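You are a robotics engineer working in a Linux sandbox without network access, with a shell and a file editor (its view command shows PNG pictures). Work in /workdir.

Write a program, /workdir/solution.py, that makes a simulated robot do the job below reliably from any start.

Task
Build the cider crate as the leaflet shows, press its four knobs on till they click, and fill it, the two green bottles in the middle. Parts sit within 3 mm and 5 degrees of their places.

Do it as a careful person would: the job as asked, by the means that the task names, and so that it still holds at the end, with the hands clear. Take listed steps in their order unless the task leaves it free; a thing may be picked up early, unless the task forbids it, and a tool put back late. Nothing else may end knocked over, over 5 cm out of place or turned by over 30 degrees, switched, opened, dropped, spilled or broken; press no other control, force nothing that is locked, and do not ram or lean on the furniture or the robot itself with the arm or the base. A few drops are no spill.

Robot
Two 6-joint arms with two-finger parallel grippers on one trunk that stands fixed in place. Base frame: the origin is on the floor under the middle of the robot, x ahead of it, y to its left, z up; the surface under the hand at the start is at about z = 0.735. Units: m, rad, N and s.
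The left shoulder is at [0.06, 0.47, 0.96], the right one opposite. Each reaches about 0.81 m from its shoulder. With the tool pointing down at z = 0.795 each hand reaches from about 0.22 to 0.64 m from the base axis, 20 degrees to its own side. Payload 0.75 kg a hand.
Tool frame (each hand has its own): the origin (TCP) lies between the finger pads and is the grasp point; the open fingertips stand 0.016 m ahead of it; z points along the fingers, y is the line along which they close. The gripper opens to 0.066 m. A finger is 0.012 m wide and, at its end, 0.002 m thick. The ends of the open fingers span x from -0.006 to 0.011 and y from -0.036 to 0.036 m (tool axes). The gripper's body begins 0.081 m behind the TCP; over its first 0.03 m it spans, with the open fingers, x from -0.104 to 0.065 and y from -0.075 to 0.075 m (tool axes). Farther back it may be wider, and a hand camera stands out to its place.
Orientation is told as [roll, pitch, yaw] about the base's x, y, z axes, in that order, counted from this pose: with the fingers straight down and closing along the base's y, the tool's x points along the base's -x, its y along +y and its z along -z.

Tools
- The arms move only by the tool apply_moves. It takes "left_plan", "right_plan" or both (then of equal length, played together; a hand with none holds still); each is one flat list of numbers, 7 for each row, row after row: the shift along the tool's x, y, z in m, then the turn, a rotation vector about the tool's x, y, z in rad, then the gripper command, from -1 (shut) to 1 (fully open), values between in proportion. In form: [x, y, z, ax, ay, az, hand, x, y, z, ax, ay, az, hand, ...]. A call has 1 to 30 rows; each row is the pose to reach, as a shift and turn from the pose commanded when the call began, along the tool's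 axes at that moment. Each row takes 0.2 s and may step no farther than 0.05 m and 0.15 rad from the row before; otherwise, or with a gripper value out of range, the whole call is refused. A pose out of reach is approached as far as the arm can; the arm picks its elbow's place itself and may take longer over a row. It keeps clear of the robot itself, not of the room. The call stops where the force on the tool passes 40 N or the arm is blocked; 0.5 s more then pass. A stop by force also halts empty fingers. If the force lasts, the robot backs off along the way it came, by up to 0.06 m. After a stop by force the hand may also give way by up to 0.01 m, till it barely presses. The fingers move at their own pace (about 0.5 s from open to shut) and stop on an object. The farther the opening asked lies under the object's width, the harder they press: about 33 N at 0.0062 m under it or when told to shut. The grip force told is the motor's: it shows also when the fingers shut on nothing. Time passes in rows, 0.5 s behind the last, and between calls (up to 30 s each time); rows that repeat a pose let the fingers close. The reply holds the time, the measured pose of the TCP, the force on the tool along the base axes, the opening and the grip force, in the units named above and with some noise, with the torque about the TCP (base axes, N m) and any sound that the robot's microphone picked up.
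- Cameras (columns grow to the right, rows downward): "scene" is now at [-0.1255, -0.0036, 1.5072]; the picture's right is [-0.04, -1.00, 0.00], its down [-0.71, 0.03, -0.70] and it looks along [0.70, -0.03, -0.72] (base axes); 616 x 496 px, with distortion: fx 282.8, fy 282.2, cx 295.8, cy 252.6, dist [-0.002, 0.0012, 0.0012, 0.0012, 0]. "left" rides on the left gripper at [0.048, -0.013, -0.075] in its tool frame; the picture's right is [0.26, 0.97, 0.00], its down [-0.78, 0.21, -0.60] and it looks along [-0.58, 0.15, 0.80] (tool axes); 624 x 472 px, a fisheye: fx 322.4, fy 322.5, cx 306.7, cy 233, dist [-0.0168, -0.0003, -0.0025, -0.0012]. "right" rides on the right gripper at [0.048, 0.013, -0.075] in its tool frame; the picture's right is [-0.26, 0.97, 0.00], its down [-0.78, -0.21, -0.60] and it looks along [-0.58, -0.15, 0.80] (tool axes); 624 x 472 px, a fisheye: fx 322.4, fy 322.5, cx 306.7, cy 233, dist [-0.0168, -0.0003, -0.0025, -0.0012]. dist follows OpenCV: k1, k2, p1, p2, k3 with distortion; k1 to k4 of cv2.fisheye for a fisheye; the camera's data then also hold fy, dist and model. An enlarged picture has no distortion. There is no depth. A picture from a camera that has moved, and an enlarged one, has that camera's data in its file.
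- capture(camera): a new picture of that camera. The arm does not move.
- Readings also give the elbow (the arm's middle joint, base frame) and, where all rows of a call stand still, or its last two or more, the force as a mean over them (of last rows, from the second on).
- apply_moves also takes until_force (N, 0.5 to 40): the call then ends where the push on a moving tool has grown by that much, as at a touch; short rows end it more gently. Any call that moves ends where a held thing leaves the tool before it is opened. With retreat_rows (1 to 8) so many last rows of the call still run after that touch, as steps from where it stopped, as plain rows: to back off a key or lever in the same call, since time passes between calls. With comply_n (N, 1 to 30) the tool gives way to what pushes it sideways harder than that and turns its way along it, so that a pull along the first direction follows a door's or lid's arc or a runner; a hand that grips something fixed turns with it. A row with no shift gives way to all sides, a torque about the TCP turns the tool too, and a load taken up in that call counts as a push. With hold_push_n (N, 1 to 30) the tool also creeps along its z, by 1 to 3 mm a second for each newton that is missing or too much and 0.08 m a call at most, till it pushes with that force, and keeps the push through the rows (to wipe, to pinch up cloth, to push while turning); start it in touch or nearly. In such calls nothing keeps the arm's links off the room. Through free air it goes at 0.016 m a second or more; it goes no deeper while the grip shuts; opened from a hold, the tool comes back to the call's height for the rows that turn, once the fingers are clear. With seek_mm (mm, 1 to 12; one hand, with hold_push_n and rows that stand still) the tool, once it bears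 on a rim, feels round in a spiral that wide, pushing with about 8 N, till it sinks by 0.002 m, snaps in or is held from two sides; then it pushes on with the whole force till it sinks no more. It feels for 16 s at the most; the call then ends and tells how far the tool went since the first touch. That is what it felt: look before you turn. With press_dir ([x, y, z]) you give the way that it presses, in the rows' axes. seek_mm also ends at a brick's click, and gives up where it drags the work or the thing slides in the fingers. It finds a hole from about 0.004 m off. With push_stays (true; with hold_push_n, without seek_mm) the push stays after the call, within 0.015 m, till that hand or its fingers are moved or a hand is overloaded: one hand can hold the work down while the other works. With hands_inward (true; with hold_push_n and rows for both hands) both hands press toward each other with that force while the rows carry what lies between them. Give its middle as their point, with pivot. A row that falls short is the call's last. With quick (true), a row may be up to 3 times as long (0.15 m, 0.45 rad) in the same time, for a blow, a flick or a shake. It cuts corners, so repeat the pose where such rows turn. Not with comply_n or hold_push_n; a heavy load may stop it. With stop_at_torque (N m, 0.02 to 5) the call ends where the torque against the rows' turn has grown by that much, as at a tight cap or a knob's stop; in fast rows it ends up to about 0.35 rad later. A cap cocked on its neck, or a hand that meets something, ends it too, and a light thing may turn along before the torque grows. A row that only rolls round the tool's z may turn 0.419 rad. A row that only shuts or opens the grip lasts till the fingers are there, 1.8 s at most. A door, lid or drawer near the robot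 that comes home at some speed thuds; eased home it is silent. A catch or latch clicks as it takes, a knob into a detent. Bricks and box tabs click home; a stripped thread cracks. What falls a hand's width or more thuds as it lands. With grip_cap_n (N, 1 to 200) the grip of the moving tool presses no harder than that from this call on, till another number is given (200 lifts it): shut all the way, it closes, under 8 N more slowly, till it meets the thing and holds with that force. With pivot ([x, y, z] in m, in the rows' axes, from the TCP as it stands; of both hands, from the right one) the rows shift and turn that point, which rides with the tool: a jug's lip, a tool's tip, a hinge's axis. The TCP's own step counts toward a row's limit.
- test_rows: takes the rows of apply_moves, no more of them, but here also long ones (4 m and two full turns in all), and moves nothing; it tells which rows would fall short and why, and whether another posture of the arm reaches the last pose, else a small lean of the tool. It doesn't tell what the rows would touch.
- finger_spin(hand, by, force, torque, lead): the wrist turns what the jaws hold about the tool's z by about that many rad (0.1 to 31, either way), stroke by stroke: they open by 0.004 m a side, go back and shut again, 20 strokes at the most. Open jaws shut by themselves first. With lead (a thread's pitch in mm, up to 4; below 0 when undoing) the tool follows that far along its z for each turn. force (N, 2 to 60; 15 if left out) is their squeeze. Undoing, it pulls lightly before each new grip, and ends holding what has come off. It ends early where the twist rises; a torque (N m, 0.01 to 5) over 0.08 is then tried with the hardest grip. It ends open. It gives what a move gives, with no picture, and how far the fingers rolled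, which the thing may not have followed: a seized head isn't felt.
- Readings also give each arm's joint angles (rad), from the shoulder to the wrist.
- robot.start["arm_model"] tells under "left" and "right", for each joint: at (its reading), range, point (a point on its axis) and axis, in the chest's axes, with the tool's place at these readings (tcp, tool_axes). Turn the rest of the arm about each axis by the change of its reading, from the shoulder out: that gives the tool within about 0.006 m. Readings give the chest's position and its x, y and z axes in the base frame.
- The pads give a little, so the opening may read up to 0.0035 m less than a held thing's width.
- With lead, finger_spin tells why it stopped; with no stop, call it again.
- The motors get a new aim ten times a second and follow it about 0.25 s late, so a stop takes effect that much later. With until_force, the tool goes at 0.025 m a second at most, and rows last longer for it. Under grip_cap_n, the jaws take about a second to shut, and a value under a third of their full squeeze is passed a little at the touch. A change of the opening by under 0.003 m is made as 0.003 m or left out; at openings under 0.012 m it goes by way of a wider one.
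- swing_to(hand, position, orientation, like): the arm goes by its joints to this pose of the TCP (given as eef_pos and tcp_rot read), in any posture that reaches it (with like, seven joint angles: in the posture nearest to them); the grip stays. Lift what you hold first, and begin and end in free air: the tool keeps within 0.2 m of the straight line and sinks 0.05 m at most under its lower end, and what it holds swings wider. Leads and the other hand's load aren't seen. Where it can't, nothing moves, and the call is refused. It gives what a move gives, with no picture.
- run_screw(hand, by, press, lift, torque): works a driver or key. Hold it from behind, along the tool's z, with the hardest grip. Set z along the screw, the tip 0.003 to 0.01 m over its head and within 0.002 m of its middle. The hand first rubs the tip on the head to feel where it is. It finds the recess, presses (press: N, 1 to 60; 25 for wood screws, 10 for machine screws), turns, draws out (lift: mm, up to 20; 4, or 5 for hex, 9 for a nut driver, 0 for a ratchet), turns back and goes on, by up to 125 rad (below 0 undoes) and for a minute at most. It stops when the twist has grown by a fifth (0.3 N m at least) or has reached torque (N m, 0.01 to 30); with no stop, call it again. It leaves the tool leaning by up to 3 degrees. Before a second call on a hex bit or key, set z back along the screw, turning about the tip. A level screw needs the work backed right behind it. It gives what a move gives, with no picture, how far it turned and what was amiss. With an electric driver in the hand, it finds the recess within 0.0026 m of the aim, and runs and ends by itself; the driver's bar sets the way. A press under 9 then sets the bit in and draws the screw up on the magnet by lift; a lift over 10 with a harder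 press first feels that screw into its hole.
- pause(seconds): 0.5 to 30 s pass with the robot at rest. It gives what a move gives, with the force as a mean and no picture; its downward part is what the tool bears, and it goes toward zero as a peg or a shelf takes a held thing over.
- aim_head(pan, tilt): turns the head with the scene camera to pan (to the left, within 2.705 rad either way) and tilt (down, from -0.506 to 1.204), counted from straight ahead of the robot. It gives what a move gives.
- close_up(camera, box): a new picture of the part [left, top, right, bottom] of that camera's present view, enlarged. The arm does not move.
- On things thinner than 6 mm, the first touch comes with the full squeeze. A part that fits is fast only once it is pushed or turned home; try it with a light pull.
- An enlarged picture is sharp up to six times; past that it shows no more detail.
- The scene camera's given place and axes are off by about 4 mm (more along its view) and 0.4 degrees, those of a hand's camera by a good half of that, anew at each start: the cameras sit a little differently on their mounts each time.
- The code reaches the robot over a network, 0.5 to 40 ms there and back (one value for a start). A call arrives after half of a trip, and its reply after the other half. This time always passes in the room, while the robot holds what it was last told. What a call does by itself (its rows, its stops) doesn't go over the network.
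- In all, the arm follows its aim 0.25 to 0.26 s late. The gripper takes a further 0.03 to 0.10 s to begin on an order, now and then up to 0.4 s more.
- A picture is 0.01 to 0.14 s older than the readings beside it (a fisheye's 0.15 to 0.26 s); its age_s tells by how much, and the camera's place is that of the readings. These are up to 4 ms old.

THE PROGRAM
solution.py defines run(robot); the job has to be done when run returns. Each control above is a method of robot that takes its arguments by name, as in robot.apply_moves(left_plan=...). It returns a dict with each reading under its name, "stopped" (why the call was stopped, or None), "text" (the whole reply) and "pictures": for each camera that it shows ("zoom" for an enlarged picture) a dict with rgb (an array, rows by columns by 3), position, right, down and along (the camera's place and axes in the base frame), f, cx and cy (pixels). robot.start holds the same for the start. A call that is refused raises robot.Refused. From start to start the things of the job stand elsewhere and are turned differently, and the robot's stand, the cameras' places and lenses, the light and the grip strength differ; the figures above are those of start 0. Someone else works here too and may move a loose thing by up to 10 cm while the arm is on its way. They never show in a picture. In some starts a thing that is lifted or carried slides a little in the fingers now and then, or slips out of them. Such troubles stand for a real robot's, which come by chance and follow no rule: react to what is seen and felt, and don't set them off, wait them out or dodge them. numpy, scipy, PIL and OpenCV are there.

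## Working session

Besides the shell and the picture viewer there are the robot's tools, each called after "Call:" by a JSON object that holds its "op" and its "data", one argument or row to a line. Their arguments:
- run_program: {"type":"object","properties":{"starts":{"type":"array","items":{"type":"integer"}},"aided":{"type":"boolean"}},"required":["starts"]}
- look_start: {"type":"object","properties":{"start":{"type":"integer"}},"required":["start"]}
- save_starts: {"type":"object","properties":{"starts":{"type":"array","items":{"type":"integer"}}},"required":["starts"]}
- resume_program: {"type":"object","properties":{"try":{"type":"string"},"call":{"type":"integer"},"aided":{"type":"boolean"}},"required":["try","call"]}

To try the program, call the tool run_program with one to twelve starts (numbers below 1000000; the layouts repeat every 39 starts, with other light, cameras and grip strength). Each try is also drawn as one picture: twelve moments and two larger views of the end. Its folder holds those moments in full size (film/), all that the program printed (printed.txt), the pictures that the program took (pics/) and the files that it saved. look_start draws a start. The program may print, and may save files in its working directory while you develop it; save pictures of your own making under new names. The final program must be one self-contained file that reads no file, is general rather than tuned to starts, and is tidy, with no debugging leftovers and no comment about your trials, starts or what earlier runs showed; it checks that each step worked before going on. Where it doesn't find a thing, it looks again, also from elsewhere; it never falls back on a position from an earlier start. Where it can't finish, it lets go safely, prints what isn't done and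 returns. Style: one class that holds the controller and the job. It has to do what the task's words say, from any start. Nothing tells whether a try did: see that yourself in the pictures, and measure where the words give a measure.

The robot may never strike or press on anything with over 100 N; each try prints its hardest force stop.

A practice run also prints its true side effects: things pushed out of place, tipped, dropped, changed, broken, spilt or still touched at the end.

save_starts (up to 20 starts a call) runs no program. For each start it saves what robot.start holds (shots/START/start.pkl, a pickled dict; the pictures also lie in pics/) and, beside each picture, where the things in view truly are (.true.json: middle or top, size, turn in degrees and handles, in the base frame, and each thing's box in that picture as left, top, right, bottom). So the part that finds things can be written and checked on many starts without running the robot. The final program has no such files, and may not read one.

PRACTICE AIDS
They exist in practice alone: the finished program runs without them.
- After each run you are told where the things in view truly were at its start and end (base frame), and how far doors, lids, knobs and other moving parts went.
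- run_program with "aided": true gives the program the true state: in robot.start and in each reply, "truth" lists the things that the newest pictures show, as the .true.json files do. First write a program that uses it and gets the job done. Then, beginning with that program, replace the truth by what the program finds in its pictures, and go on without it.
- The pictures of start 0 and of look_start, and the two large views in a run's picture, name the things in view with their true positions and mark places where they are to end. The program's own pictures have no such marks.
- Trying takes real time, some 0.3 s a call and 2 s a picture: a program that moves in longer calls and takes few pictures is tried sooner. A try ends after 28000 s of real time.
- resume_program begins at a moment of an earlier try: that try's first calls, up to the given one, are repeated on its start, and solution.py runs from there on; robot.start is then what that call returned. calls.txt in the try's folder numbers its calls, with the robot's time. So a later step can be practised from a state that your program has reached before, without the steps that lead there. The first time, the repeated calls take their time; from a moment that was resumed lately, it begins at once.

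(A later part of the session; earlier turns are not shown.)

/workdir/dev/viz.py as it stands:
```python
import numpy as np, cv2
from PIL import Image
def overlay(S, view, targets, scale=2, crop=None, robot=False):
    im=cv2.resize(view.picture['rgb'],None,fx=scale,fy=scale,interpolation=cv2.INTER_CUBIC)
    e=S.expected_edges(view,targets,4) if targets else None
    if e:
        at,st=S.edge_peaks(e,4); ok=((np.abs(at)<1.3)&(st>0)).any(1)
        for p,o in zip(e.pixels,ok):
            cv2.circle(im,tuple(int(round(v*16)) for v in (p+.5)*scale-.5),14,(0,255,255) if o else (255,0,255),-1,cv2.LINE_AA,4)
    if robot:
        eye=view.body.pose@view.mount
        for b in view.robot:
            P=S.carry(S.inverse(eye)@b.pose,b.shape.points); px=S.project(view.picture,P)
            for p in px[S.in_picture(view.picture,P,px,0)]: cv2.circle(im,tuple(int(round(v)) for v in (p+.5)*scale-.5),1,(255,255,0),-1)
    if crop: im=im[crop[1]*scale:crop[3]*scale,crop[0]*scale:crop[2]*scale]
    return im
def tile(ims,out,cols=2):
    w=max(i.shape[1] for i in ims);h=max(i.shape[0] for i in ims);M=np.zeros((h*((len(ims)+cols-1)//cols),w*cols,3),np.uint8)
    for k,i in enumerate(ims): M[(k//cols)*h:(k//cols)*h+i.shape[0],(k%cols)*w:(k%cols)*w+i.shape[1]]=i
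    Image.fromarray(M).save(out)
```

```bash
cd /workdir && cat src/p1_geometry.py
```

```text
"""Build the cider crate with two soft arms, guided by a model that is fitted to the pictures.

Every part has a model made of blocks and cones. The same models predict the edges that a
camera should see (to measure poses), and tell whether a hand has room (to plan moves).
Lengths are in metres, angles in radians; a pose is a 4 x 4 matrix in the base frame.
"""
from contextlib import suppress
from copy import copy, deepcopy
from functools import lru_cache
from itertools import product
from types import SimpleNamespace as Record

import cv2
import numpy as np
from scipy.optimize import linear_sum_assignment
from scipy.spatial.transform import Rotation

TABLE = 0.735
HANDS = ("left", "right")
UP = np.array([0.0, 0.0, 1.0])
DOWN = np.diag([-1.0, 1.0, -1.0])       # tool axes at roll = pitch = yaw = 0
EDGE_NOISE = 1.5                        # pixels; generous, since neighbouring samples err alike

# The kit. A part's origin is the middle of its underside, its x runs along its length.
FLOOR_TOP, BOARD_TOP, POST_TOP = 0.014, 0.0735, 0.100
POST_X, POST_Y, SLOT_X, CELL_X, CELL_Y = 0.110, 0.076, 0.034, 0.068, 0.034
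SLAT_WIDTH, SLAT_HEIGHT = 0.022, 0.018
SLAT_LENGTH = {"long": 0.246, "short": 0.178}
DIVIDER_HEIGHT, RACK_BED = 0.060, 0.008
KNOB_HEIGHT, KNOB_RADIUS = 0.024, 0.011
BOTTLE_HEIGHT, BOTTLE_RADIUS = 0.169, 0.0276

# Rough colours in top light; only the sense of the step across an edge is relied on.
RED, WOOD, POST, GREEN = (106, 70, 70), (222, 196, 142), (190, 143, 95), (88, 155, 118)
WHITE, YELLOW, HOLE = (225, 225, 228), (222, 190, 70), (30, 25, 18)
GOLD, BRASS = (225, 192, 105), (165, 125, 50)
BROWN_GLASS, GREEN_GLASS, RACK, METAL = (66, 34, 26), (42, 72, 40), (125, 88, 58), (48, 48, 56)


# ---------------------------------------------------------------- poses

def turn(vector):
    return Rotation.from_rotvec(np.asarray(vector, float)).as_matrix()


def turn_of(matrix):
    return Rotation.from_matrix(matrix[:3, :3]).as_rotvec()


def about(axis, angles):
    """Rotations about the x (0), y (1) or z (2) axis."""
    angles = np.asarray(angles, float)
    a, b = (axis + 1) % 3, (axis + 2) % 3
    result = np.zeros(angles.shape + (3, 3))
    result[..., axis, axis] = 1
    result[..., a, a] = result[..., b, b] = np.cos(angles)
    result[..., b, a], result[..., a, b] = np.sin(angles), -np.sin(angles)
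    return result


def pose(place=(0, 0, 0), axes=np.eye(3)):
    place = np.asarray(place, float)
    result = np.zeros(np.broadcast_shapes(place.shape[:-1], axes.shape[:-2]) + (4, 4))
    result[..., :3, :3], result[..., :3, 3], result[..., 3, 3] = axes, place, 1
    return result


def upright(x, y, z, yaw=0.0):
    return pose(np.stack(np.broadcast_arrays(x, y, z), -1), about(2, yaw))


def inverse(a):
    return pose(-a[:3, :3].T @ a[:3, 3], a[:3, :3].T)


def carry(a, points):
    """Points of a frame in the frame above it; with many poses, all points for each of them."""
    place = a[:3, 3] if a.ndim == 2 else a[..., None, :3, 3]
    return np.asarray(points, float) @ a[..., :3, :3].swapaxes(-1, -2) + place


def shifted(a, by):
    return pose(a[..., :3, 3] + by, a[..., :3, :3])


def raised(a, by):
    return shifted(a, np.multiply.outer(by, UP))


def twist(a):
    return np.concatenate([a[:3, 3], turn_of(a)])


def untwist(six):
    return pose(six[:3], turn(six[3:]))


def yaw_of(a):
    """Heading of a pose, taken from its y axis so that it also holds for a leaning tool."""
    return np.arctan2(-a[..., 0, 1], a[..., 1, 1])


def tilt_of(a):
    return np.arccos(np.clip(a[2, 2], -1, 1))


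def wrap(angle, period=2 * np.pi):
    return (angle + period / 2) % period - period / 2


def length(vectors):
    return np.linalg.norm(vectors, axis=-1)


def unit(vectors):
    return vectors / np.maximum(length(vectors), 1e-12)[..., None]


# ---------------------------------------------------------------- shapes

CORNERS = np.array(list(product((0, 1), repeat=3)))
BLOCK_EDGES = [(a, b) for a in range(8) for b in range(a) if a ^ b in (1, 2, 4)]
BLOCK_FACES = [np.flatnonzero(CORNERS[:, axis] == side) for axis in range(3) for side in (0, 1)]


def block(low, high, colour):
    """A box between two opposite corners."""
    return np.where(CORNERS, np.maximum(low, high), np.minimum(low, high)).astype(float), colour


def wedge(first, second, colour):
    """A block between two level rectangles, each given as (x0, x1, y0, y1, z)."""
    ends = (first, second)
    return np.array([(ends[k][i], ends[k][2 + j], ends[k][4]) for i, j, k in CORNERS]), colour


def lathe(profile, colour, x=0.0, y=0.0):
    """A body round an upright axis, from (radius, height) points, as a list of cones."""
    return [(x, y, z0, max(z1, z0 + 1e-4), r0, r1, *colour)
            for (r0, z0), (r1, z1) in zip(profile, profile[1:])]


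def shape(blocks=(), cones=()):
    """Collect blocks and cones with their face planes and with samples along their edges."""
    cones = np.array(cones, float).reshape(-1, 9)
    normals, offsets, points, tangents = [], [], [np.zeros((0, 3))], [np.zeros((0, 3))]
    for corners, _ in blocks:
        for face in BLOCK_FACES:
            a, b, c, d = corners[face]
            normal = unit(np.cross(d - a, c - b))
            normal *= np.sign(normal @ (corners[face].mean(0) - corners.mean(0)))
            normals.append(normal)
            offsets.append((corners @ normal).max())
        for a, b in BLOCK_EDGES:
            span = corners[b] - corners[a]
            count = int(round(length(span) / 0.004))
            points.append(corners[a] + np.outer((np.arange(count) + 0.5) / max(count, 1), span))
            tangents.append(np.tile(unit(span), (count, 1)))
    rims = {(x, y, round(z, 3), r): z for x, y, z0, z1, r0, r1 in cones[:, :6]
            for z, r in ((z0, r0), (z1, r1)) if r > 0.002}
    for (x, y, _, radius), z in rims.items():
        angle = np.linspace(0, 2 * np.pi, int(10 + radius * 1100), endpoint=False)
        cos, sin, flat = np.cos(angle), np.sin(angle), np.zeros_like(angle)
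        points.append(np.stack([x + radius * cos, y + radius * sin, z + flat], 1))
        tangents.append(np.stack([-sin, cos, flat], 1))
    points = np.concatenate(points)
    low, high = points.min(0), points.max(0)
    return Record(normals=np.reshape(normals, (-1, 6, 3)), offsets=np.reshape(offsets, (-1, 6)),
                  colours=np.array([colour for _, colour in blocks], float), cones=cones,
                  corners=[corners for corners, _ in blocks], points=points,
                  tangents=np.concatenate(tangents), low=low, high=high,
                  middle=(low + high) / 2, radius=length(high - low) / 2 + 0.002)


def slat_shape(kind, colour):
    half, width = SLAT_LENGTH[kind] / 2, SLAT_WIDTH / 2
    holes = [cone for x in (0.013 - half, half - 0.013) for profile in
             ([(0, -0.0002), (0.0055, -0.0001)], [(0.0055, SLAT_HEIGHT), (0, SLAT_HEIGHT)])
             for cone in lathe(profile, HOLE, x)]
    return shape([block((-half, -width, 0), (half, width, SLAT_HEIGHT), colour)], holes)


def crate_shape():
    waist = BOARD_TOP - 0.030
    blocks = [block((-0.125, -0.09, 0), (0.125, 0.09, FLOOR_TOP), WOOD),
              block((-0.098, -0.003, FLOOR_TOP), (0.098, 0.003, waist), WOOD)]
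    blocks += [block((a, -0.003, waist), (b, 0.003, BOARD_TOP), WOOD)
               for a, b in ((-0.098, -0.0376), (-0.0304, 0.0304), (0.0376, 0.098))]
    post = [(0.005, FLOOR_TOP), (0.005, POST_TOP - 0.004), (0.0025, POST_TOP), (0, POST_TOP)]
    return shape(blocks, [cone for x in (-POST_X, POST_X) for y in (-POST_Y, POST_Y)
                          for cone in lathe(post, POST, x, y)])


def bottle_shape(colour):
    glass = [(0.026, 0), (BOTTLE_RADIUS, 0.003), (BOTTLE_RADIUS, 0.0985), (0.0144, 0.130),
             (0.0122, 0.140), (0.012, 0.1617)]
    cap = [(0, 0.1616), (0.0139, 0.1617), (0.0137, 0.1684), (0, BOTTLE_HEIGHT)]
    return shape(cones=lathe(glass, colour) + lathe(cap[:3], BRASS) + lathe(cap[2:], GOLD))


SHAPES = {
    "crate": crate_shape(),
    "long": slat_shape("long", WOOD),
    "short": slat_shape("short", GREEN),
    "divider": shape([block((-0.064, -0.003, 0.030), (0.064, 0.003, DIVIDER_HEIGHT), WHITE),
                      block((-0.064, -0.003, 0), (-0.0036, 0.003, 0.030), WHITE),
                      block((0.0036, -0.003, 0), (0.064, 0.003, 0.030), WHITE)]),
    "knob": shape(cones=lathe([(0, 0), (KNOB_RADIUS, 0), (KNOB_RADIUS, 0.0197),
                               (0.007, KNOB_HEIGHT), (0, KNOB_HEIGHT)], YELLOW)),
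    "brown": bottle_shape(BROWN_GLASS),
    "green": bottle_shape(GREEN_GLASS),
    "rack": shape([block((-0.035, -0.048, 0), (0.035, 0.048, RACK_BED), RACK)] +
                  [block((x - 0.005, -0.043, RACK_BED), (x + 0.005, 0.043, 0.023), RACK)
                   for x in (-0.022, 0.022)]),
    "leaflet": shape([wedge((-0.212, 0.212, 0, 0.164, 0), (-0.212, 0.212, 0.156, 0.164, 0.26), WHITE)]),
}


@lru_cache(maxsize=None)
def hand_shape(opening_mm):
    """The fingers, their rail, the wrist, the camera and its housing, in the tool frame."""
    blocks = [block((-0.024, -0.075, -0.115), (0.030, 0.075, -0.081), METAL),
              block((-0.024, -0.026, -0.215), (0.028, 0.026, -0.115), METAL),
              block((-0.106, -0.028, -0.135), (-0.024, 0.028, -0.081), METAL),
              block((0.030, -0.030, -0.115), (0.066, 0.030, -0.066), METAL)]
    sections = np.array([(-0.0014, 0.0085, 0, 0.0018, 0.016), (-0.0125, 0.020, 0.0017, 0.014, -0.030),
                         (-0.017, 0.024, 0.002, 0.036, -0.046), (-0.024, 0.027, 0.002, 0.042, -0.081)])
    sections[:, 2:4] += opening_mm / 2000
    fingers = [wedge(*(sections[k:k + 2] * (1, 1, side, side, 1)), METAL)
               for k in range(3) for side in (-1, 1)]
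    form = shape(fingers + blocks)
    exact = form.points[:, 2] > -0.018      # only the fingers' ends are modelled well enough to fit
    form.points, form.tangents = form.points[exact], form.tangents[exact]
    return form


def link_shape(span, half_width):
    return shape([block((-half_width, -half_width, -0.03), (half_width, half_width, span), METAL)])


def body_of(form, where, kind=None):
    """A rigid body. One with a carrier rides along with it, at its seat in the carrier's frame."""
    return Record(kind=kind, shape=form, pose=where, carrier=None, seat=None,
                  glass=None, site=None, moves=0, pressed=False)


def ride_along(bodies):
    for body in bodies:
        if body.carrier:
            body.pose = body.carrier.pose @ body.seat


def hit_shape(form, origin, rays):
    """Distance, shape-frame normal and colour where each ray first meets the shape."""
    depth = np.full(len(rays), np.inf)
    normal, colour = np.zeros((len(rays), 3)), np.zeros((len(rays), 3))
    index = np.arange(len(rays))
    with np.errstate(divide="ignore", invalid="ignore"):
        if len(form.normals):
            slope = (rays @ form.normals.reshape(-1, 3).T).reshape(len(rays), -1, 6)
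            reach = (form.offsets - form.normals @ origin) / slope
            entries = np.where(slope < 0, reach, -np.inf)
            enter, leave = entries.max(2), np.where(slope >= 0, reach, np.inf).min(2)
            enter = np.where((enter < leave) & (enter > 0), enter, np.inf)
            best = enter.argmin(1)
            depth, colour = enter[index, best], form.colours[best]
            normal = form.normals[best, entries[index, best].argmax(1)]
        if len(form.cones):
            x, y, z0, z1, r0, r1 = form.cones[:, :6].T
            flare = (r1 - r0) / (z1 - z0)
            ox, oy, radius = origin[0] - x, origin[1] - y, r0 + flare * (origin[2] - z0)
            dx, dy, dz = rays[:, :1], rays[:, 1:2], rays[:, 2:]
            a = dx * dx + dy * dy - (flare * dz) ** 2
            b = ox * dx + oy * dy - flare * dz * radius
            root = np.sqrt(b * b - a * (ox * ox + oy * oy - radius * radius))
            reach = np.stack([(-b - root) / a, (-b + root) / a])
            z = origin[2] + reach * dz
            reach = np.where((z >= z0) & (z <= z1) & (reach > 0), reach, np.inf).min(0)
            best = reach.argmin(1)
            reach = reach[index, best]
            nearer = np.flatnonzero(reach < depth)
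            best = best[nearer]
            radial = unit(origin[:2] + reach[nearer, None] * rays[nearer, :2] - form.cones[best, :2])
            normal[nearer] = unit(np.column_stack([radial, -flare[best]]))
            depth[nearer], colour[nearer] = reach[nearer], form.cones[best, 6:]
    return depth, normal, colour


def cast(bodies, origin, rays, rims=None):
    """Distance, shaded colour and body number (-1: the table) that each ray meets first.

    rims is a map of the heights below which the bodies form pits, which are the darker the deeper.
    """
    depth = np.where(rays[:, 2] < -1e-6, (TABLE - origin[2]) / np.minimum(rays[:, 2], -1e-6), 9.0)
    colour, owner = np.tile(np.array(RED, float), (len(rays), 1)), np.full(len(rays), -1)
    for number, body in enumerate(bodies):
        to_middle = carry(body.pose, body.shape.middle) - origin
        along = rays @ to_middle
        near = np.flatnonzero(to_middle @ to_middle - along ** 2 < body.shape.radius ** 2)
        if not len(near):
            continue
        axes = body.pose[:3, :3]
        reach, normal, paint = hit_shape(body.shape, carry(inverse(body.pose), origin),
                                         rays[near] @ axes)
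        won = reach < depth[near]
        light = 0.68 + 0.32 * (normal[won] @ axes[2])
        near = near[won]
        if rims is not None:
            points = origin + reach[won, None] * rays[near] + 0.004 * normal[won] @ axes.T
            light *= 0.15 + 0.85 * np.exp(np.minimum(points[:, 2] - read_map(rims, points), 0) / 0.015)
        depth[near], colour[near], owner[near] = reach[won], paint[won] * light[:, None], number
    return depth, colour, owner


def outline(form, eye):
    """Samples of all edges of a shape, with the flanks of its cones as seen from the eye."""
    points, tangents = [form.points], [form.tangents]
    for x, y, z0, z1, r0, r1 in form.cones[form.cones[:, 3] - form.cones[:, 2] > 0.003, :6]:
        away = np.hypot(eye[0] - x, eye[1] - y)
        grazing = (r0 + (r1 - r0) / (z1 - z0) * (eye[2] - z0)) / max(away, 1e-6)
        if abs(grazing) < 1:
            count = max(1, int((z1 - z0) / 0.003))
            for side in (-1, 1):
                angle = np.arctan2(eye[1] - y, eye[0] - x) + side * np.arccos(grazing)
                a, b = (np.array([x + r * np.cos(angle), y + r * np.sin(angle), z])
                        for r, z in ((r0, z0), (r1, z1)))
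                points.append(a + np.outer((np.arange(count) + 0.5) / count, b - a))
                tangents.append(np.tile(unit(b - a), (count, 1)))
    return np.concatenate(points), np.concatenate(tangents)


# ---------------------------------------------------------------- cameras

def camera_pose(picture):
    axes = np.column_stack([picture["right"], picture["down"], picture["along"]])
    return pose(picture["position"], Rotation.from_matrix(axes).as_matrix())


def project(picture, points):
    """Pixels of points that are given in the camera's frame."""
    x, y, z = np.moveaxis(points, -1, 0)
    if picture.get("model") == "fisheye":
        radius = np.maximum(np.hypot(x, y), 1e-9)
        angle = np.minimum(np.arctan2(radius, z), 1.4)
        gain = angle * np.polyval([*picture["dist"][::-1], 1], angle * angle) / radius
        x, y = x * gain, y * gain
    else:
        z = np.maximum(z, 1e-3)
        x, y = x / z, y / z
        if "dist" in picture:
            k1, k2, p1, p2, k3 = picture["dist"]
            square = np.minimum(x * x + y * y, 4.0)
            gain = np.polyval([k3, k2, k1, 1], square)
            x, y = (x * gain + 2 * p1 * x * y + p2 * (square + 2 * x * x),
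                    y * gain + 2 * p2 * x * y + p1 * (square + 2 * y * y))
    return np.stack([picture["cx"] + picture["f"] * x,
                     picture["cy"] + picture.get("fy", picture["f"]) * y], -1)


def in_picture(picture, points, pixels, border=4):
    rows, columns = picture["rgb"].shape[:2]
    return ((pixels[..., 0] > border) & (pixels[..., 0] < columns - 1 - border) &
            (pixels[..., 1] > border) & (pixels[..., 1] < rows - 1 - border) &
            (points[..., 2] > 0.55 * length(points)))


def sample(image, pixels):
    """The image's values at a 2-d array of pixels."""
    return cv2.remap(image, pixels.astype(np.float32), None, cv2.INTER_LINEAR,
                     borderMode=cv2.BORDER_REPLICATE)


def expected_edges(view, targets, reach):
    """The edges of the targets that a view should show, each with the evidence across it.

    The evidence is the picture's colour step, in the sense that the model predicts, at every
    pixel within `reach` of the predicted place.
    """
    eye = view.body.pose @ view.mount
    back, origin = inverse(eye), eye[:3, 3]
    parts = [outline(body.shape, carry(inverse(body.pose), origin)) for body in targets]
    owner = np.concatenate([np.full(len(p), k) for k, (p, _) in enumerate(parts)])
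    local = np.concatenate([p for p, _ in parts])
    points = np.concatenate([carry(b.pose, p) for b, (p, _) in zip(targets, parts)])
    tangents = np.concatenate([t @ b.pose[:3, :3].T for b, (_, t) in zip(targets, parts)])
    rays, away = unit(points - origin), length(points - origin)
    across = np.cross(rays, tangents)
    seen = carry(back, points)
    keep = np.flatnonzero(in_picture(view.picture, seen, project(view.picture, seen)) &
                          (length(across) > 0.25))
    bodies = view.things + view.robot
    keep = keep[cast(bodies, origin, rays[keep])[0] > away[keep] - 0.001]
    aside = unit(across[keep]) * 2.0 / view.picture["f"]
    sides = [cast(bodies, origin, unit(rays[keep] + sign * aside), view.rims) for sign in (1, -1)]
    contrast = sides[0][1] - sides[1][1]
    usable = (length(contrast) > 28) & (np.minimum(sides[0][0], sides[1][0]) > away[keep] - 0.012)
    others = [link for link in view.robot if all(link is not body for body in targets)]
    for sign in (1, -1):
        depth, _, link = cast(others, origin, unit(rays[keep] + sign * 4 * aside))
        usable &= (link < 0) | (depth > away[keep] - 0.003)
    keep, aside, contrast = keep[usable], aside[usable], contrast[usable]
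    if not len(keep):
        return None
    pixels = project(view.picture, seen[keep])
    along = unit(project(view.picture, carry(back, points[keep] + 1e-4 * tangents[keep])) - pixels)
    normals = along[:, ::-1] * (1, -1)
    outward = project(view.picture, carry(back, points[keep] + 1e-2 * aside)) - pixels
    normals *= np.sign((outward * normals).sum(1))[:, None]
    line = pixels[:, None] + np.arange(-reach - 1, reach + 2)[:, None] * normals[:, None]
    colours = sum(sample(view.image, line + k * along[:, None]) for k in (-1.2, 0, 1.2)) / 3
    steps = (colours[:, 2:] - colours[:, :-2]) / 2
    evidence = np.einsum("nsc,nc->ns", steps, unit(contrast))
    evidence *= evidence > 0.6 * length(steps)
    return Record(view=view, owner=owner[keep], local=local[keep], pixels=pixels, normals=normals,
                  evidence=evidence, contrast=length(contrast), across=unit(aside),
                  worth=np.minimum(length(contrast) / 110, 1) ** 2)


def edge_offsets(edges, targets, slots):
    """How far the model's edges now lie from where they were sampled, and the derivatives."""
    view = edges.view
    eye = view.body.pose @ view.mount
    poses = np.array([body.pose for body in targets])[edges.owner]
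    points = np.einsum("nij,nj->ni", poses[:, :3, :3], edges.local) + poses[:, :3, 3]
    probes = carry(inverse(eye), points + np.vstack([np.zeros(3), 1e-5 * np.eye(3)])[:, None])
    moved = ((project(view.picture, probes) - edges.pixels) * edges.normals).sum(2)
    slope = ((moved[1:] - moved[0]) / 1e-5).T
    jacobian = np.zeros((len(points), 6 * len(slots)))
    for number, body in [(-1, view.body), *enumerate(targets)]:
        if id(body) not in slots:
            body = body.carrier
        if id(body) in slots:
            rows = edges.owner == number if number >= 0 else slice(None)
            lever = np.cross(points[rows] - body.pose[:3, 3], slope[rows])
            change = np.hstack([slope[rows] @ body.pose[:3, :3], lever @ body.pose[:3, :3]])
            jacobian[rows, slots[id(body)]] += change if number >= 0 else -change
    return moved[0], jacobian


def belief(body, spread, base=None, expected=None):
    """A prior: the body's pose (relative to base, if given) with a spread along its own axes.

    The spread is six standard deviations or a covariance matrix.
    """
    if expected is None:
        expected = body.pose.copy() if base is None else inverse(base.pose) @ body.pose
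    root = np.diag(spread) if np.ndim(spread) == 1 else np.linalg.cholesky(spread)
    return Record(body=body, base=base, expected=expected, weight=np.linalg.inv(root))


def belief_terms(beliefs, slots):
    """Information matrix and gradient of the priors."""
    size = 6 * len(slots)
    information, gradient = np.zeros((size, size)), np.zeros(size)
    for prior in beliefs:
        relative = prior.body.pose if prior.base is None else inverse(prior.base.pose) @ prior.body.pose
        jacobian = np.zeros((6, size))
        if id(prior.body) in slots:
            jacobian[:, slots[id(prior.body)]] = np.eye(6)
        if id(prior.base) in slots:
            back = relative[:3, :3].T
            lever = back @ np.cross(relative[:3, 3], np.eye(3))
            jacobian[:, slots[id(prior.base)]] = -np.block([[back, lever], [np.zeros((3, 3)), back]])
        jacobian = prior.weight @ jacobian
        information += jacobian.T @ jacobian
        gradient += jacobian.T @ prior.weight @ twist(inverse(prior.expected) @ relative)
    return information, gradient


def edge_peaks(edges, reach):
    """Place and strength (0 to 1) of the local maxima of the evidence."""
    before, here, after = edges.evidence[:, :-2], edges.evidence[:, 1:-1], edges.evidence[:, 2:]
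    strength = np.clip(here / (2.0 + 0.07 * edges.contrast[:, None]), 0, 1)
    strength *= (here > before) & (here >= after) & (strength > 0.3)
    refined = 0.5 * (before - after) / np.minimum(before - 2 * here + after, -1e-6)
    return np.arange(1 - reach, reach) + np.clip(refined, -0.5, 0.5), strength


def search_step(views, targets, slots, beliefs, reach):
    """Coarse stage: the step of the free bodies after which most edges meet some evidence."""
    sets = [e for e in (expected_edges(view, targets, reach) for view in views) if e]
    if not sets:
        return np.zeros(6 * len(slots))
    jacobian = np.vstack([edge_offsets(edges, targets, slots)[1] for edges in sets])
    strength = np.vstack([edge_peaks(edges, reach)[1] for edges in sets]).astype(np.float32)
    worth = np.concatenate([edges.worth for edges in sets])[:, None]
    thinned = slice(None, None, 1 + len(strength) // 500)
    jacobian, strength, worth = jacobian[thinned], strength[thinned], worth[thinned]
    information, gradient = belief_terms(beliefs, slots)
    centre = -np.linalg.solve(information, gradient)
    mean, scatter = centre, 2.0 * np.linalg.inv(information)
    draws, rows = np.random.default_rng(0), np.arange(len(strength))[:, None]
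    tries = np.zeros((1, len(mean)))
    for width in np.geomspace(reach / 5, 1.0, 7):
        distance = np.arange(strength.shape[1])
        closeness = np.exp(-0.5 * ((distance[:, None] - distance) / width) ** 2).astype(np.float32)
        support = np.pad(worth * np.minimum(strength @ closeness, 1), ((0, 0), (1, 1)))
        tries = np.vstack([tries[:20], draws.multivariate_normal(mean, scatter, 1200, method="eigh")])
        columns = np.clip(np.rint(jacobian @ tries.T).astype(int) + reach, 0, 2 * reach)
        surprise = (((tries - centre) @ information) * (tries - centre)).sum(1)
        tries = tries[np.argsort(0.3 * surprise - support[rows, columns].sum(0))[:60]]
        mean, scatter = tries[:15].mean(0), 0.85 * np.cov(tries.T) + 0.15 * scatter
    return tries[0]


def fit_poses(views, targets, beliefs, reaches=(16,)):
    """Fit the bodies that have beliefs, so that the targets' edges match the views.

    Returns the covariance of each free body and, for each target, how many edge samples were
    expected and how many of them were found, with those of its riders. The counts are matrices,
    by the direction in which the samples hold the target; faint samples count for less.
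    """
    free = list({id(body): body for prior in beliefs for body in (prior.base, prior.body) if body}.values())
    slots = {id(body): slice(6 * k, 6 * k + 6) for k, body in enumerate(free)}

    def take(step):
        for body in free:
            body.pose = body.pose @ untwist(step[slots[id(body)]])
        ride_along(body for body in targets if id(body) not in slots)

    for reach in reaches:
        take(search_step(views, targets, slots, beliefs, reach))
    for reach, gates in ((8, (5, 4, 3, 2.5)), (4, (2.5, 2, 1.6, 1.6))):
        sets = [e for e in (expected_edges(view, targets, reach) for view in views) if e]
        peaks = [edge_peaks(edges, reach) for edges in sets]
        for gate in gates:
            information, gradient = belief_terms(beliefs, slots)
            expected, found = np.zeros((2, len(targets), 3, 3))
            for edges, (places, strengths) in zip(sets, peaks):
                moved, jacobian = edge_offsets(edges, targets, slots)
                misses = moved[:, None] - places
                weights = strengths * np.maximum(1 - (misses / gate) ** 2, 0) ** 2
                chosen = np.arange(len(moved)), weights.argmax(1)
                weighted = jacobian.T * weights[chosen] * edges.worth / EDGE_NOISE ** 2
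                information += weighted @ jacobian
                gradient += weighted @ misses[chosen]
                holds = np.einsum("n,ni,nj->nij", edges.worth, edges.across, edges.across)
                np.add.at(expected, edges.owner, holds)
                np.add.at(found, edges.owner, holds * (weights[chosen] > 0.1)[:, None, None])
            take(-np.linalg.solve(information, gradient))
    scatter = np.linalg.inv(information)
    groups = {id(body): [other is body or other.carrier is body for other in targets] for body in targets}
    return Record(expected={key: expected[group].sum(0) for key, group in groups.items()},
                  found={key: found[group].sum(0) for key, group in groups.items()},
                  scatter={key: scatter[slot, slot] for key, slot in slots.items()})


def agreement(fit, body):
    """The share of a body's edges that were found, in the direction in which it is least."""
    found, expected = (counts[id(body)] + 3 * np.eye(3) for counts in (fit.found, fit.expected))
    return np.linalg.eigvals(np.linalg.solve(expected, found)).real.min()


def confirmed(fit, body):
    found, expected = np.trace(fit.found[id(body)]), np.trace(fit.expected[id(body)])
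    return found > max(6, 0.5 * expected) and agreement(fit, body) > 0.42


def refuted(fit, body):
    return agreement(fit, body) < 0.33
```

```bash
cd /workdir && cat dev/kin.py dev/sv.py dev/t6.py dev/t7.py; ls lay | head -3; ls runs | tail -30
```

```text
"planner on a layout, with perfect arms and no vision"
import sys,pickle,time; sys.path[:0]=['/workdir/dev']
from sol import *
def w(T): return '(%.3f %.3f %.0f)'%(*T[:2,3],np.degrees(yaw_of(T)))
class Kin(CrateBuilder):
    def __init__(s,n):
        st=pickle.load(open(f'/workdir/shots/{n}/start.pkl','rb')); super().__init__(Record(start=st)); s.log=[]
        L,table=pickle.load(open(f'/workdir/lay/{n}.pkl','rb')); s.table=table.astype(np.float32)
        for k,g,P in L:
            o=body_of(SHAPES[g or k],P,k); o.glass=g
            s.things.append(o)
        s.crate=s.all_of('crate')[0]; rng=np.random.default_rng(n)
        for a in s.arms.values(): s.follow(a,[joints_for(a,s.rest_pose(a))])
    def follow(s,arm,joints,free=True,push=0):
        arm.joints=np.array(joints[-1]); arm.opening=KIT[arm.held.kind].width if arm.held else arm.grip; arm.reading=link_poses(arm,arm.joints)[2]; s.update_links(arm)
    def lower(s,arm,frame,goal,stops,span): s.follow(arm,[joints_for(arm,goal@inverse(frame))]); return 0
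    def set_grip(s,arm,o): arm.grip=o; arm.opening=o or s.way.spec.width
    def press(s,knob): knob.pressed=True
    def rehearse(s,st,lim):
        t=time.time(); r=super().rehearse(st,lim); s.log.append('{%s=%.0f %.0fs}'%(w(st),r,time.time()-t)); return r
    def look(s,arm,beliefs=(),scene=None): return Record(found={id(t):99*np.eye(3) for t in s.things},expected={id(t):99*np.eye(3) for t in s.things})
    def inspect(s,way,base,target): return s.look(way.arm),True
    def pick(s,way):
        s.way=way; lean=np.degrees(np.pi-tilt_of(way.grip)); a=way.arm
        far=max(length(wrist_of(a,T)) for T in (raised(way.thing.pose@way.grip,.03),raised(way.goal@way.grip,way.rise)))
        tag=(way.thing.kind[:2] if way.final else '@'*bool(way.site)+way.thing.kind.upper())
        s.log.append('%s%s%.0f:%.1f'%(tag,'<>'[a.name=='right'],lean,way.cost)+('' if way.site else w(way.thing.pose)+w(way.goal))+('!%.3f'%far if far>.583 else '')+('~slide' if burden(a,way.thing.pose@way.grip,s.weight(way.thing))>TOP_BURDEN else ''))
        s.worst=max(getattr(s,'worst',0),way.cost); super().pick(way)
if __name__=='__main__':
  for n in map(int,sys.argv[1:]):
    t=time.time(); b=Kin(n); k=0
    try:
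        while b.open_sites() and k<45: b.advance(); k+=1
    except RuntimeError as e: b.log.append('FAIL '+str(e)+' '+str(b.open_sites()[0].kind))
    print(n,'%.0fs'%(time.time()-t),k,'worst %.1f'%getattr(b,'worst',0),' '.join(b.log),flush=True)
"replay the first survey of a run from its table pickle"
import sys,pickle,glob,time; sys.path[:0]=['/workdir/dev']
import sol; from sol import *
import viz
S=Record(**vars(sol))
def w(T): return '(%.3f %.3f %.0f)'%(*T[:2,3],np.degrees(yaw_of(T)))
def sc(r,t): return '%d/%d %.2f'%(np.trace(r.found[id(t)]),np.trace(r.expected[id(t)]),agreement(r,t))
class Sv(CrateBuilder):
    def __init__(s,f,verbose=()):
        before,s.pics=pickle.load(open(f,'rb')); s.things,s.arms,s.head,s.crate=pickle.loads(before); s.table=None; s.verbose=verbose
        s.head_belief=belief(s.head,(0.004,0.004,0.009,0.007,0.007,0.007))
    def park(s,arm): pass
    def table_views(s): s.views=[s.view(p,s.head,pose()) for p in s.pics]; return s.views
    def settle(s,views,thing,spread,reach=16):
        p=thing.pose; r=super().settle(views,thing,spread,reach)
        if thing.kind in s.verbose: print('  ',thing.kind,w(p),'->',w(thing.pose),sc(r,thing),np.round(1e3*twist(inverse(s.head_belief.expected)@s.head.pose),1))
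        return r
    def draw(s,f): viz.tile([viz.overlay(S,v,s.things,1) for v in s.views],f,3)
def first(n): return sorted(glob.glob(f'/workdir/runs/02[4-6]_start{n}/table_*.pkl')+glob.glob(f'/workdir/runs/019_start{n}/table_*.pkl'))[0]
import json
NAMES={'crate floor':'crate','short slat':'short','long slat':'long','cross divider':'divider','stubby cider bottle':'bottle','stubby apple juice bottle':'bottle'}
def errors(b,n):
    T=json.load(open(f'/workdir/shots/{int(n)%39}/pics/000_scene.true.json'))['things']; out=[]
    for t in T:
        k=NAMES[t['name']]; c=[x for x in b.all_of(k)]
        if not c: continue
        x=min(c,key=lambda x:length(x.pose[:2,3]-t['centre'][:2])); e=x.pose[:2,3]-t['centre'][:2]
        if k=='bottle' and (x.glass=='green')!=('apple' in t['name']): print('WRONG GLASS')
        out.append((k,e,np.array(t['centre'][:2])))
    E=np.array([e for _,e,_ in out]); A=np.array([[1,*c] for _,_,c in out]); wt=np.array([k in('long','short','crate') for k,_,_ in out])*.9+.1
    R=E-A@np.linalg.lstsq(A*wt[:,None],E*wt[:,None],rcond=None)[0]
    return ' '.join('%s %.1f'%(k[:2],1e3*max([length(r) for (kk,_,_),r in zip(out,R) if kk==k],default=0)) for k in ('long','short','divider','bottle'))
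if __name__=='__main__':
    for n in sys.argv[2:]:
        b=Sv(first(n),sys.argv[1].split(',')); t=time.time()
        try: b.survey(); r=''
        except RuntimeError as e: r=str(e)
        fit=fit_poses(b.views,b.things,[b.head_belief],())
        print(n,r,len(b.things),b.missing(),'%.0fs'%(time.time()-t),errors(b,n),'| agr',' '.join('%s %.2f'%(k[:2],min([agreement(fit,x) for x in b.all_of(k)],default=0)) for k in SOUGHT),flush=True); b.draw(f'/workdir/v/sv_{n}.jpg')
        if int(n)>11: pickle.dump(([(t.kind,t.glass,t.pose) for t in b.things], b.table.astype(np.float16)), open(f'/workdir/lay/{n}.pkl','wb'))
import sys, pickle, glob, json; sys.path.insert(0,'/workdir/dev')
from sol import *
def lens(d):
    if d.startswith('sv'): return pickle.load(open(d,'rb'))['scene']
    f=sorted(glob.glob(d+'/pics/*_scene.json'))[1]; p=json.load(open(f)); p['rgb']=cv2.imread(f[:-4]+'png')[...,::-1].copy(); return p
def tab(d):
    p=lens(d); v=Record(picture=p,body=body_of(None,camera_pose(p)),mount=pose(),things=[],robot=[],image=cv2.GaussianBlur(p['rgb'].astype(np.float32),(0,0),.7))
    return table_top(v)
if __name__=='__main__':
  for d in [f'sv/{n}.pkl' for n in range(12)]+sorted(glob.glob('runs/02[4-8]*')):
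    P=MAP_POINTS[tab(d)>0]; lo,hi=P.min(0),P.max(0)
    print(d[-7:],'%.3f %.3f size %.3f %.3f'%(*lo,*(hi-lo)),end=' | ')
import pickle,re,sys; sys.path.insert(0,'/workdir/dev')
from sol import *
np.set_printoptions(precision=3, suppress=True, linewidth=200)
D=sum([pickle.load(open(f'/workdir/runs/029_start{s}/keep.pkl','rb')) for s in (0,1)],[])
arm=Record(shoulder=np.array([.06,-.47,.96]),errors=np.zeros(21))
Z=np.arange(.97,.735,-.01); R=[]
for x,y,yaw,lean,r in D:
    t=r['text']
    if "every" in t: R.append((x,y,yaw,lean,None)); continue
    row=int(re.search(r'\(row (\d+)',t)[1]); why=re.search(r'\(row \d+: ([^;]*)',t)[1]
    if 'body' in why and row>6: R.append((x,y,yaw,lean,Z[row-6]))
    elif __name__=='__main__' and 'joint' in why and row<=6: print(why,row,joints_of(arm,tool_at((x,y,.97),yaw,lean))) if len(R)%7==0 else 0
if __name__=='__main__':
  for x,y,yaw,lean,z in sorted([r for r in R if r[4]],key=lambda r:r[1]):
    T=tool_at((x,y,z+.005),yaw,lean); P=carry(T,hand_skin(33)); P2=arm_points(arm,T,.033)
    d=length(np.maximum(np.column_stack([P2[:,0]-.18,P2[:,2]-.83]),0)); k=d.argmin()
    print('%.3f %.3f z %.3f yaw %4.0f lean %2.0f'%(x,y,z,np.degrees(yaw),np.degrees(lean)),'dist %.3f'%d[k],'at',carry(inverse(T),P2[k]),'base %.3f'%length((P2-arm.shoulder)[:,:2]).min(),'q',joints_of(arm,T)[[1,2,4]])
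0.pkl
1.pkl
10.pkl
025_start27
025_start28
025_start29
026_start30
026_start31
026_start32
026_start33
026_start34
026_start35
026_start36
026_start37
026_start38
027_start1
027_start16
027_start34
027_start5
028_start41
028_start43
028_start49
028_start50
028_start55
028_start57
028_start61
028_start62
028_start66
028_start72
028_start73
028_start76
029_start0
029_start1
```

```bash
cd /workdir && export OMP_NUM_THREADS=1 && python dev/t7.py | cut -c1-150 | head -70
```

```text
joint 6 at its end (1 is at the shoulder) 5 [ 1.231  0.709  0.792  0.     1.64  -2.561]
joint 6 at its end (1 is at the shoulder) 5 [ 0.793  0.246  1.55   0.     1.346 -2.656]
joint 5, 6 at its end (1 is at the shoulder) 5 [ 0.995  0.633  0.985  0.244  1.866 -2.507]
0.228 -0.652 z 0.800 yaw  -96 lean 24 dist 0.007 at [ 0.024 -0.052 -0.046] base 0.084 q [0.044 2.645 0.468]
0.224 -0.630 z 0.800 yaw   79 lean  0 dist 0.011 at [ 0.021  0.038 -0.035] base 0.092 q [0.031 2.546 0.565]
0.227 -0.619 z 0.800 yaw -108 lean 24 dist 0.012 at [ 0.024 -0.052 -0.046] base 0.085 q [0.046 2.641 0.593]
0.249 -0.498 z 0.790 yaw   77 lean 12 dist 0.012 at [ 0.024  0.053 -0.046] base 0.072 q [0.003 2.684 0.522]
0.245 -0.376 z 0.750 yaw -122 lean  0 dist 0.005 at [-0.022 -0.057 -0.072] base 0.106 q [0.205 2.64  0.296]
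0.253 -0.349 z 0.780 yaw  -77 lean 34 dist 0.003 at [ 0.026 -0.057 -0.072] base 0.167 q [0.344 2.361 0.93 ]
0.242 -0.338 z 0.760 yaw   96 lean 12 dist 0.006 at [-0.02   0.055 -0.064] base 0.109 q [0.178 2.639 0.317]
0.239 -0.305 z 0.820 yaw  -72 lean 42 dist 0.002 at [ 0.066 -0.03  -0.066] base 0.182 q [0.342 2.21  1.218]
0.243 -0.297 z 0.810 yaw  -42 lean 42 dist 0.000 at [ 0.057 -0.03  -0.066] base 0.154 q [0.284 2.391 1.002]
0.238 -0.276 z 0.780 yaw  -49 lean  0 dist 0.003 at [ 0.024 -0.053 -0.046] base 0.132 q [0.183 2.432 0.526]
0.249 -0.255 z 0.750 yaw -100 lean 12 dist 0.002 at [ 0.019 -0.075 -0.081] base 0.193 q [0.412 2.212 0.71 ]
0.221 -0.253 z 0.810 yaw  -28 lean 12 dist 0.011 at [ 0.017 -0.027 -0.019] base 0.120 q [0.102 2.408 0.66 ]
0.311 -0.245 z 0.750 yaw  -34 lean 50 dist 0.000 at [ 0.03  -0.075 -0.115] base 0.230 q [0.647 2.13  0.999]
0.230 -0.231 z 0.820 yaw  -70 lean 34 dist 0.013 at [ 0.021 -0.038 -0.035] base 0.209 q [0.391 2.024 1.226]
0.227 -0.221 z 0.830 yaw  -76 lean 50 dist 0.000 at [ 0.066 -0.03  -0.066] base 0.253 q [0.565 1.819 1.547]
0.224 -0.207 z 0.820 yaw  -38 lean 24 dist 0.010 at [ 0.017 -0.027 -0.018] base 0.171 q [0.257 2.176 0.927]
0.244 -0.196 z 0.820 yaw  -51 lean 50 dist 0.000 at [ 0.057 -0.03  -0.066] base 0.245 q [0.556 1.889 1.38 ]
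0.238 -0.193 z 0.770 yaw  -96 lean 24 dist 0.005 at [-0.019 -0.054 -0.055] base 0.245 q [0.55  1.881 1.108]
0.250 -0.193 z 0.760 yaw  -61 lean 12 dist 0.001 at [ 0.026 -0.057 -0.072] base 0.212 q [0.446 2.078 0.748]
0.246 -0.192 z 0.810 yaw  -17 lean 42 dist 0.000 at [ 0.057 -0.03  -0.066] base 0.186 q [0.369 2.218 0.936]
0.257 -0.187 z 0.760 yaw  -35 lean 24 dist 0.000 at [ 0.027 -0.059 -0.081] base 0.215 q [0.478 2.088 0.773]
0.299 -0.186 z 0.770 yaw  -17 lean 50 dist 0.000 at [ 0.03  -0.075 -0.115] base 0.226 q [0.592 2.117 0.957]
0.241 -0.182 z 0.820 yaw  -66 lean 50 dist 0.000 at [ 0.057 -0.03  -0.066] base 0.276 q [0.651 1.692 1.545]
0.248 -0.176 z 0.770 yaw    2 lean 12 dist 0.000 at [ 0.057 -0.03  -0.066] base 0.186 q [0.358 2.196 0.515]
0.320 -0.176 z 0.740 yaw  -28 lean 50 dist 0.000 at [ 0.031 -0.018 -0.17 ] base 0.262 q [0.747 1.915 1.028]
0.244 -0.173 z 0.800 yaw  -75 lean 24 dist 0.008 at [ 0.024 -0.052 -0.046] base 0.241 q [0.492 1.849 1.151]
0.252 -0.166 z 0.790 yaw  -87 lean 50 dist 0.000 at [ 0.03  -0.075 -0.081] base 0.316 q [0.837 1.434 1.687]
0.228 -0.129 z 0.810 yaw   99 lean  0 dist 0.020 at [-0.01   0.027 -0.018] base 0.209 q [0.359 1.965 0.817]
0.227 -0.118 z 0.810 yaw  -97 lean  0 dist 0.019 at [-0.01  -0.027 -0.018] base 0.217 q [0.382 1.926 0.834]
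0.259 -0.114 z 0.780 yaw  -80 lean 34 dist 0.005 at [ 0.03  -0.075 -0.081] base 0.317 q [0.8   1.397 1.473]
0.232 -0.110 z 0.830 yaw   -3 lean 50 dist 0.000 at [ 0.066 -0.03  -0.066] base 0.218 q [0.459 2.035 1.03 ]
0.288 -0.109 z 0.770 yaw   -9 lean 50 dist 0.000 at [ 0.03  -0.075 -0.115] base 0.255 q [0.671 1.914 0.972]
0.286 -0.100 z 0.750 yaw   11 lean 42 dist 0.000 at [ 0.028  0.016 -0.126] base 0.235 q [0.616 2.052 0.652]
0.242 -0.091 z 0.760 yaw  105 lean 12 dist 0.007 at [-0.021  0.055 -0.064] base 0.235 q [0.514 1.94  0.557]
0.228 -0.089 z 0.810 yaw   64 lean  0 dist 0.016 at [ 0.017  0.027 -0.018] base 0.239 q [0.449 1.806 0.886]
0.261 -0.089 z 0.780 yaw    6 lean 24 dist 0.000 at [ 0.057  0.03  -0.066] base 0.234 q [0.499 1.932 0.642]
0.258 -0.085 z 0.780 yaw  -60 lean 34 dist 0.000 at [ 0.026 -0.056 -0.069] base 0.318 q [0.806 1.384 1.401]
0.255 -0.084 z 0.790 yaw   -1 lean 24 dist 0.000 at [ 0.066 -0.03  -0.066] base 0.239 q [0.502 1.878 0.743]
0.241 -0.079 z 0.790 yaw  -15 lean 24 dist 0.000 at [ 0.066 -0.03  -0.066] base 0.255 q [0.55  1.784 0.896]
0.236 -0.068 z 0.830 yaw   -8 lean 50 dist 0.000 at [ 0.066 -0.03  -0.066] base 0.259 q [0.583 1.784 1.144]
0.261 -0.059 z 0.770 yaw   39 lean 24 dist 0.000 at [ 0.057  0.03  -0.076] base 0.233 q [0.512 1.959 0.36 ]
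0.229 -0.058 z 0.790 yaw  139 lean  0 dist 0.010 at [-0.015  0.045 -0.041] base 0.266 q [0.564 1.681 0.897]
0.250 -0.057 z 0.810 yaw  -41 lean 34 dist 0.003 at [ 0.066 -0.03  -0.066] base 0.310 q [0.736 1.404 1.349]
0.254 -0.048 z 0.770 yaw  -72 lean 24 dist 0.003 at [ 0.026 -0.057 -0.072] base 0.336 q [0.869 1.229 1.392]
0.229 -0.021 z 0.810 yaw   82 lean  0 dist 0.020 at [ 0.017  0.027 -0.018] base 0.290 q [0.62  1.493 1.028]
0.324 0.046 z 0.750 yaw   -6 lean 50 dist 0.006 at [ 0.028 -0.026 -0.159] base 0.356 q [1.077 1.081 1.13 ]
0.252 0.048 z 0.780 yaw   39 lean 24 dist 0.000 at [ 0.048  0.03  -0.066] base 0.302 q [0.722 1.486 0.629]
0.234 0.063 z 0.820 yaw   49 lean 34 dist 0.012 at [ 0.021  0.038 -0.035] base 0.279 q [0.61  1.61  0.463]
0.268 0.065 z 0.830 yaw   32 lean 50 dist 0.000 at [ 0.066  0.02  -0.066] base 0.286 q [0.671 1.607 0.642]
0.274 0.071 z 0.830 yaw    6 lean 50 dist 0.000 at [ 0.066  0.02  -0.066] base 0.336 q [0.863 1.219 1.089]
0.229 0.074 z 0.800 yaw    2 lean 34 dist 0.000 at [ 0.057 -0.03  -0.066] base 0.347 q [0.902 1.113 1.131]
0.269 0.091 z 0.830 yaw   29 lean 50 dist 0.000 at [ 0.066  0.02  -0.066] base 0.309 q [0.755 1.437 0.718]
0.255 0.098 z 0.780 yaw   72 lean 34 dist 0.002 at [ 0.026  0.057 -0.072] base 0.309 q [0.771 1.457 0.32 ]
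0.224 0.111 z 0.830 yaw   53 lean 50 dist 0.000 at [ 0.066 -0.01  -0.066] base 0.288 q [0.68  1.588 0.381]
0.236 0.128 z 0.810 yaw   28 lean 42 dist 0.000 at [ 0.022  0.042 -0.038] base 0.345 q [0.9   1.143 0.836]
0.230 0.151 z 0.820 yaw   52 lean 34 dist 0.010 at [ 0.02  0.03 -0.03] base 0.344 q [0.865 1.114 0.667]
```

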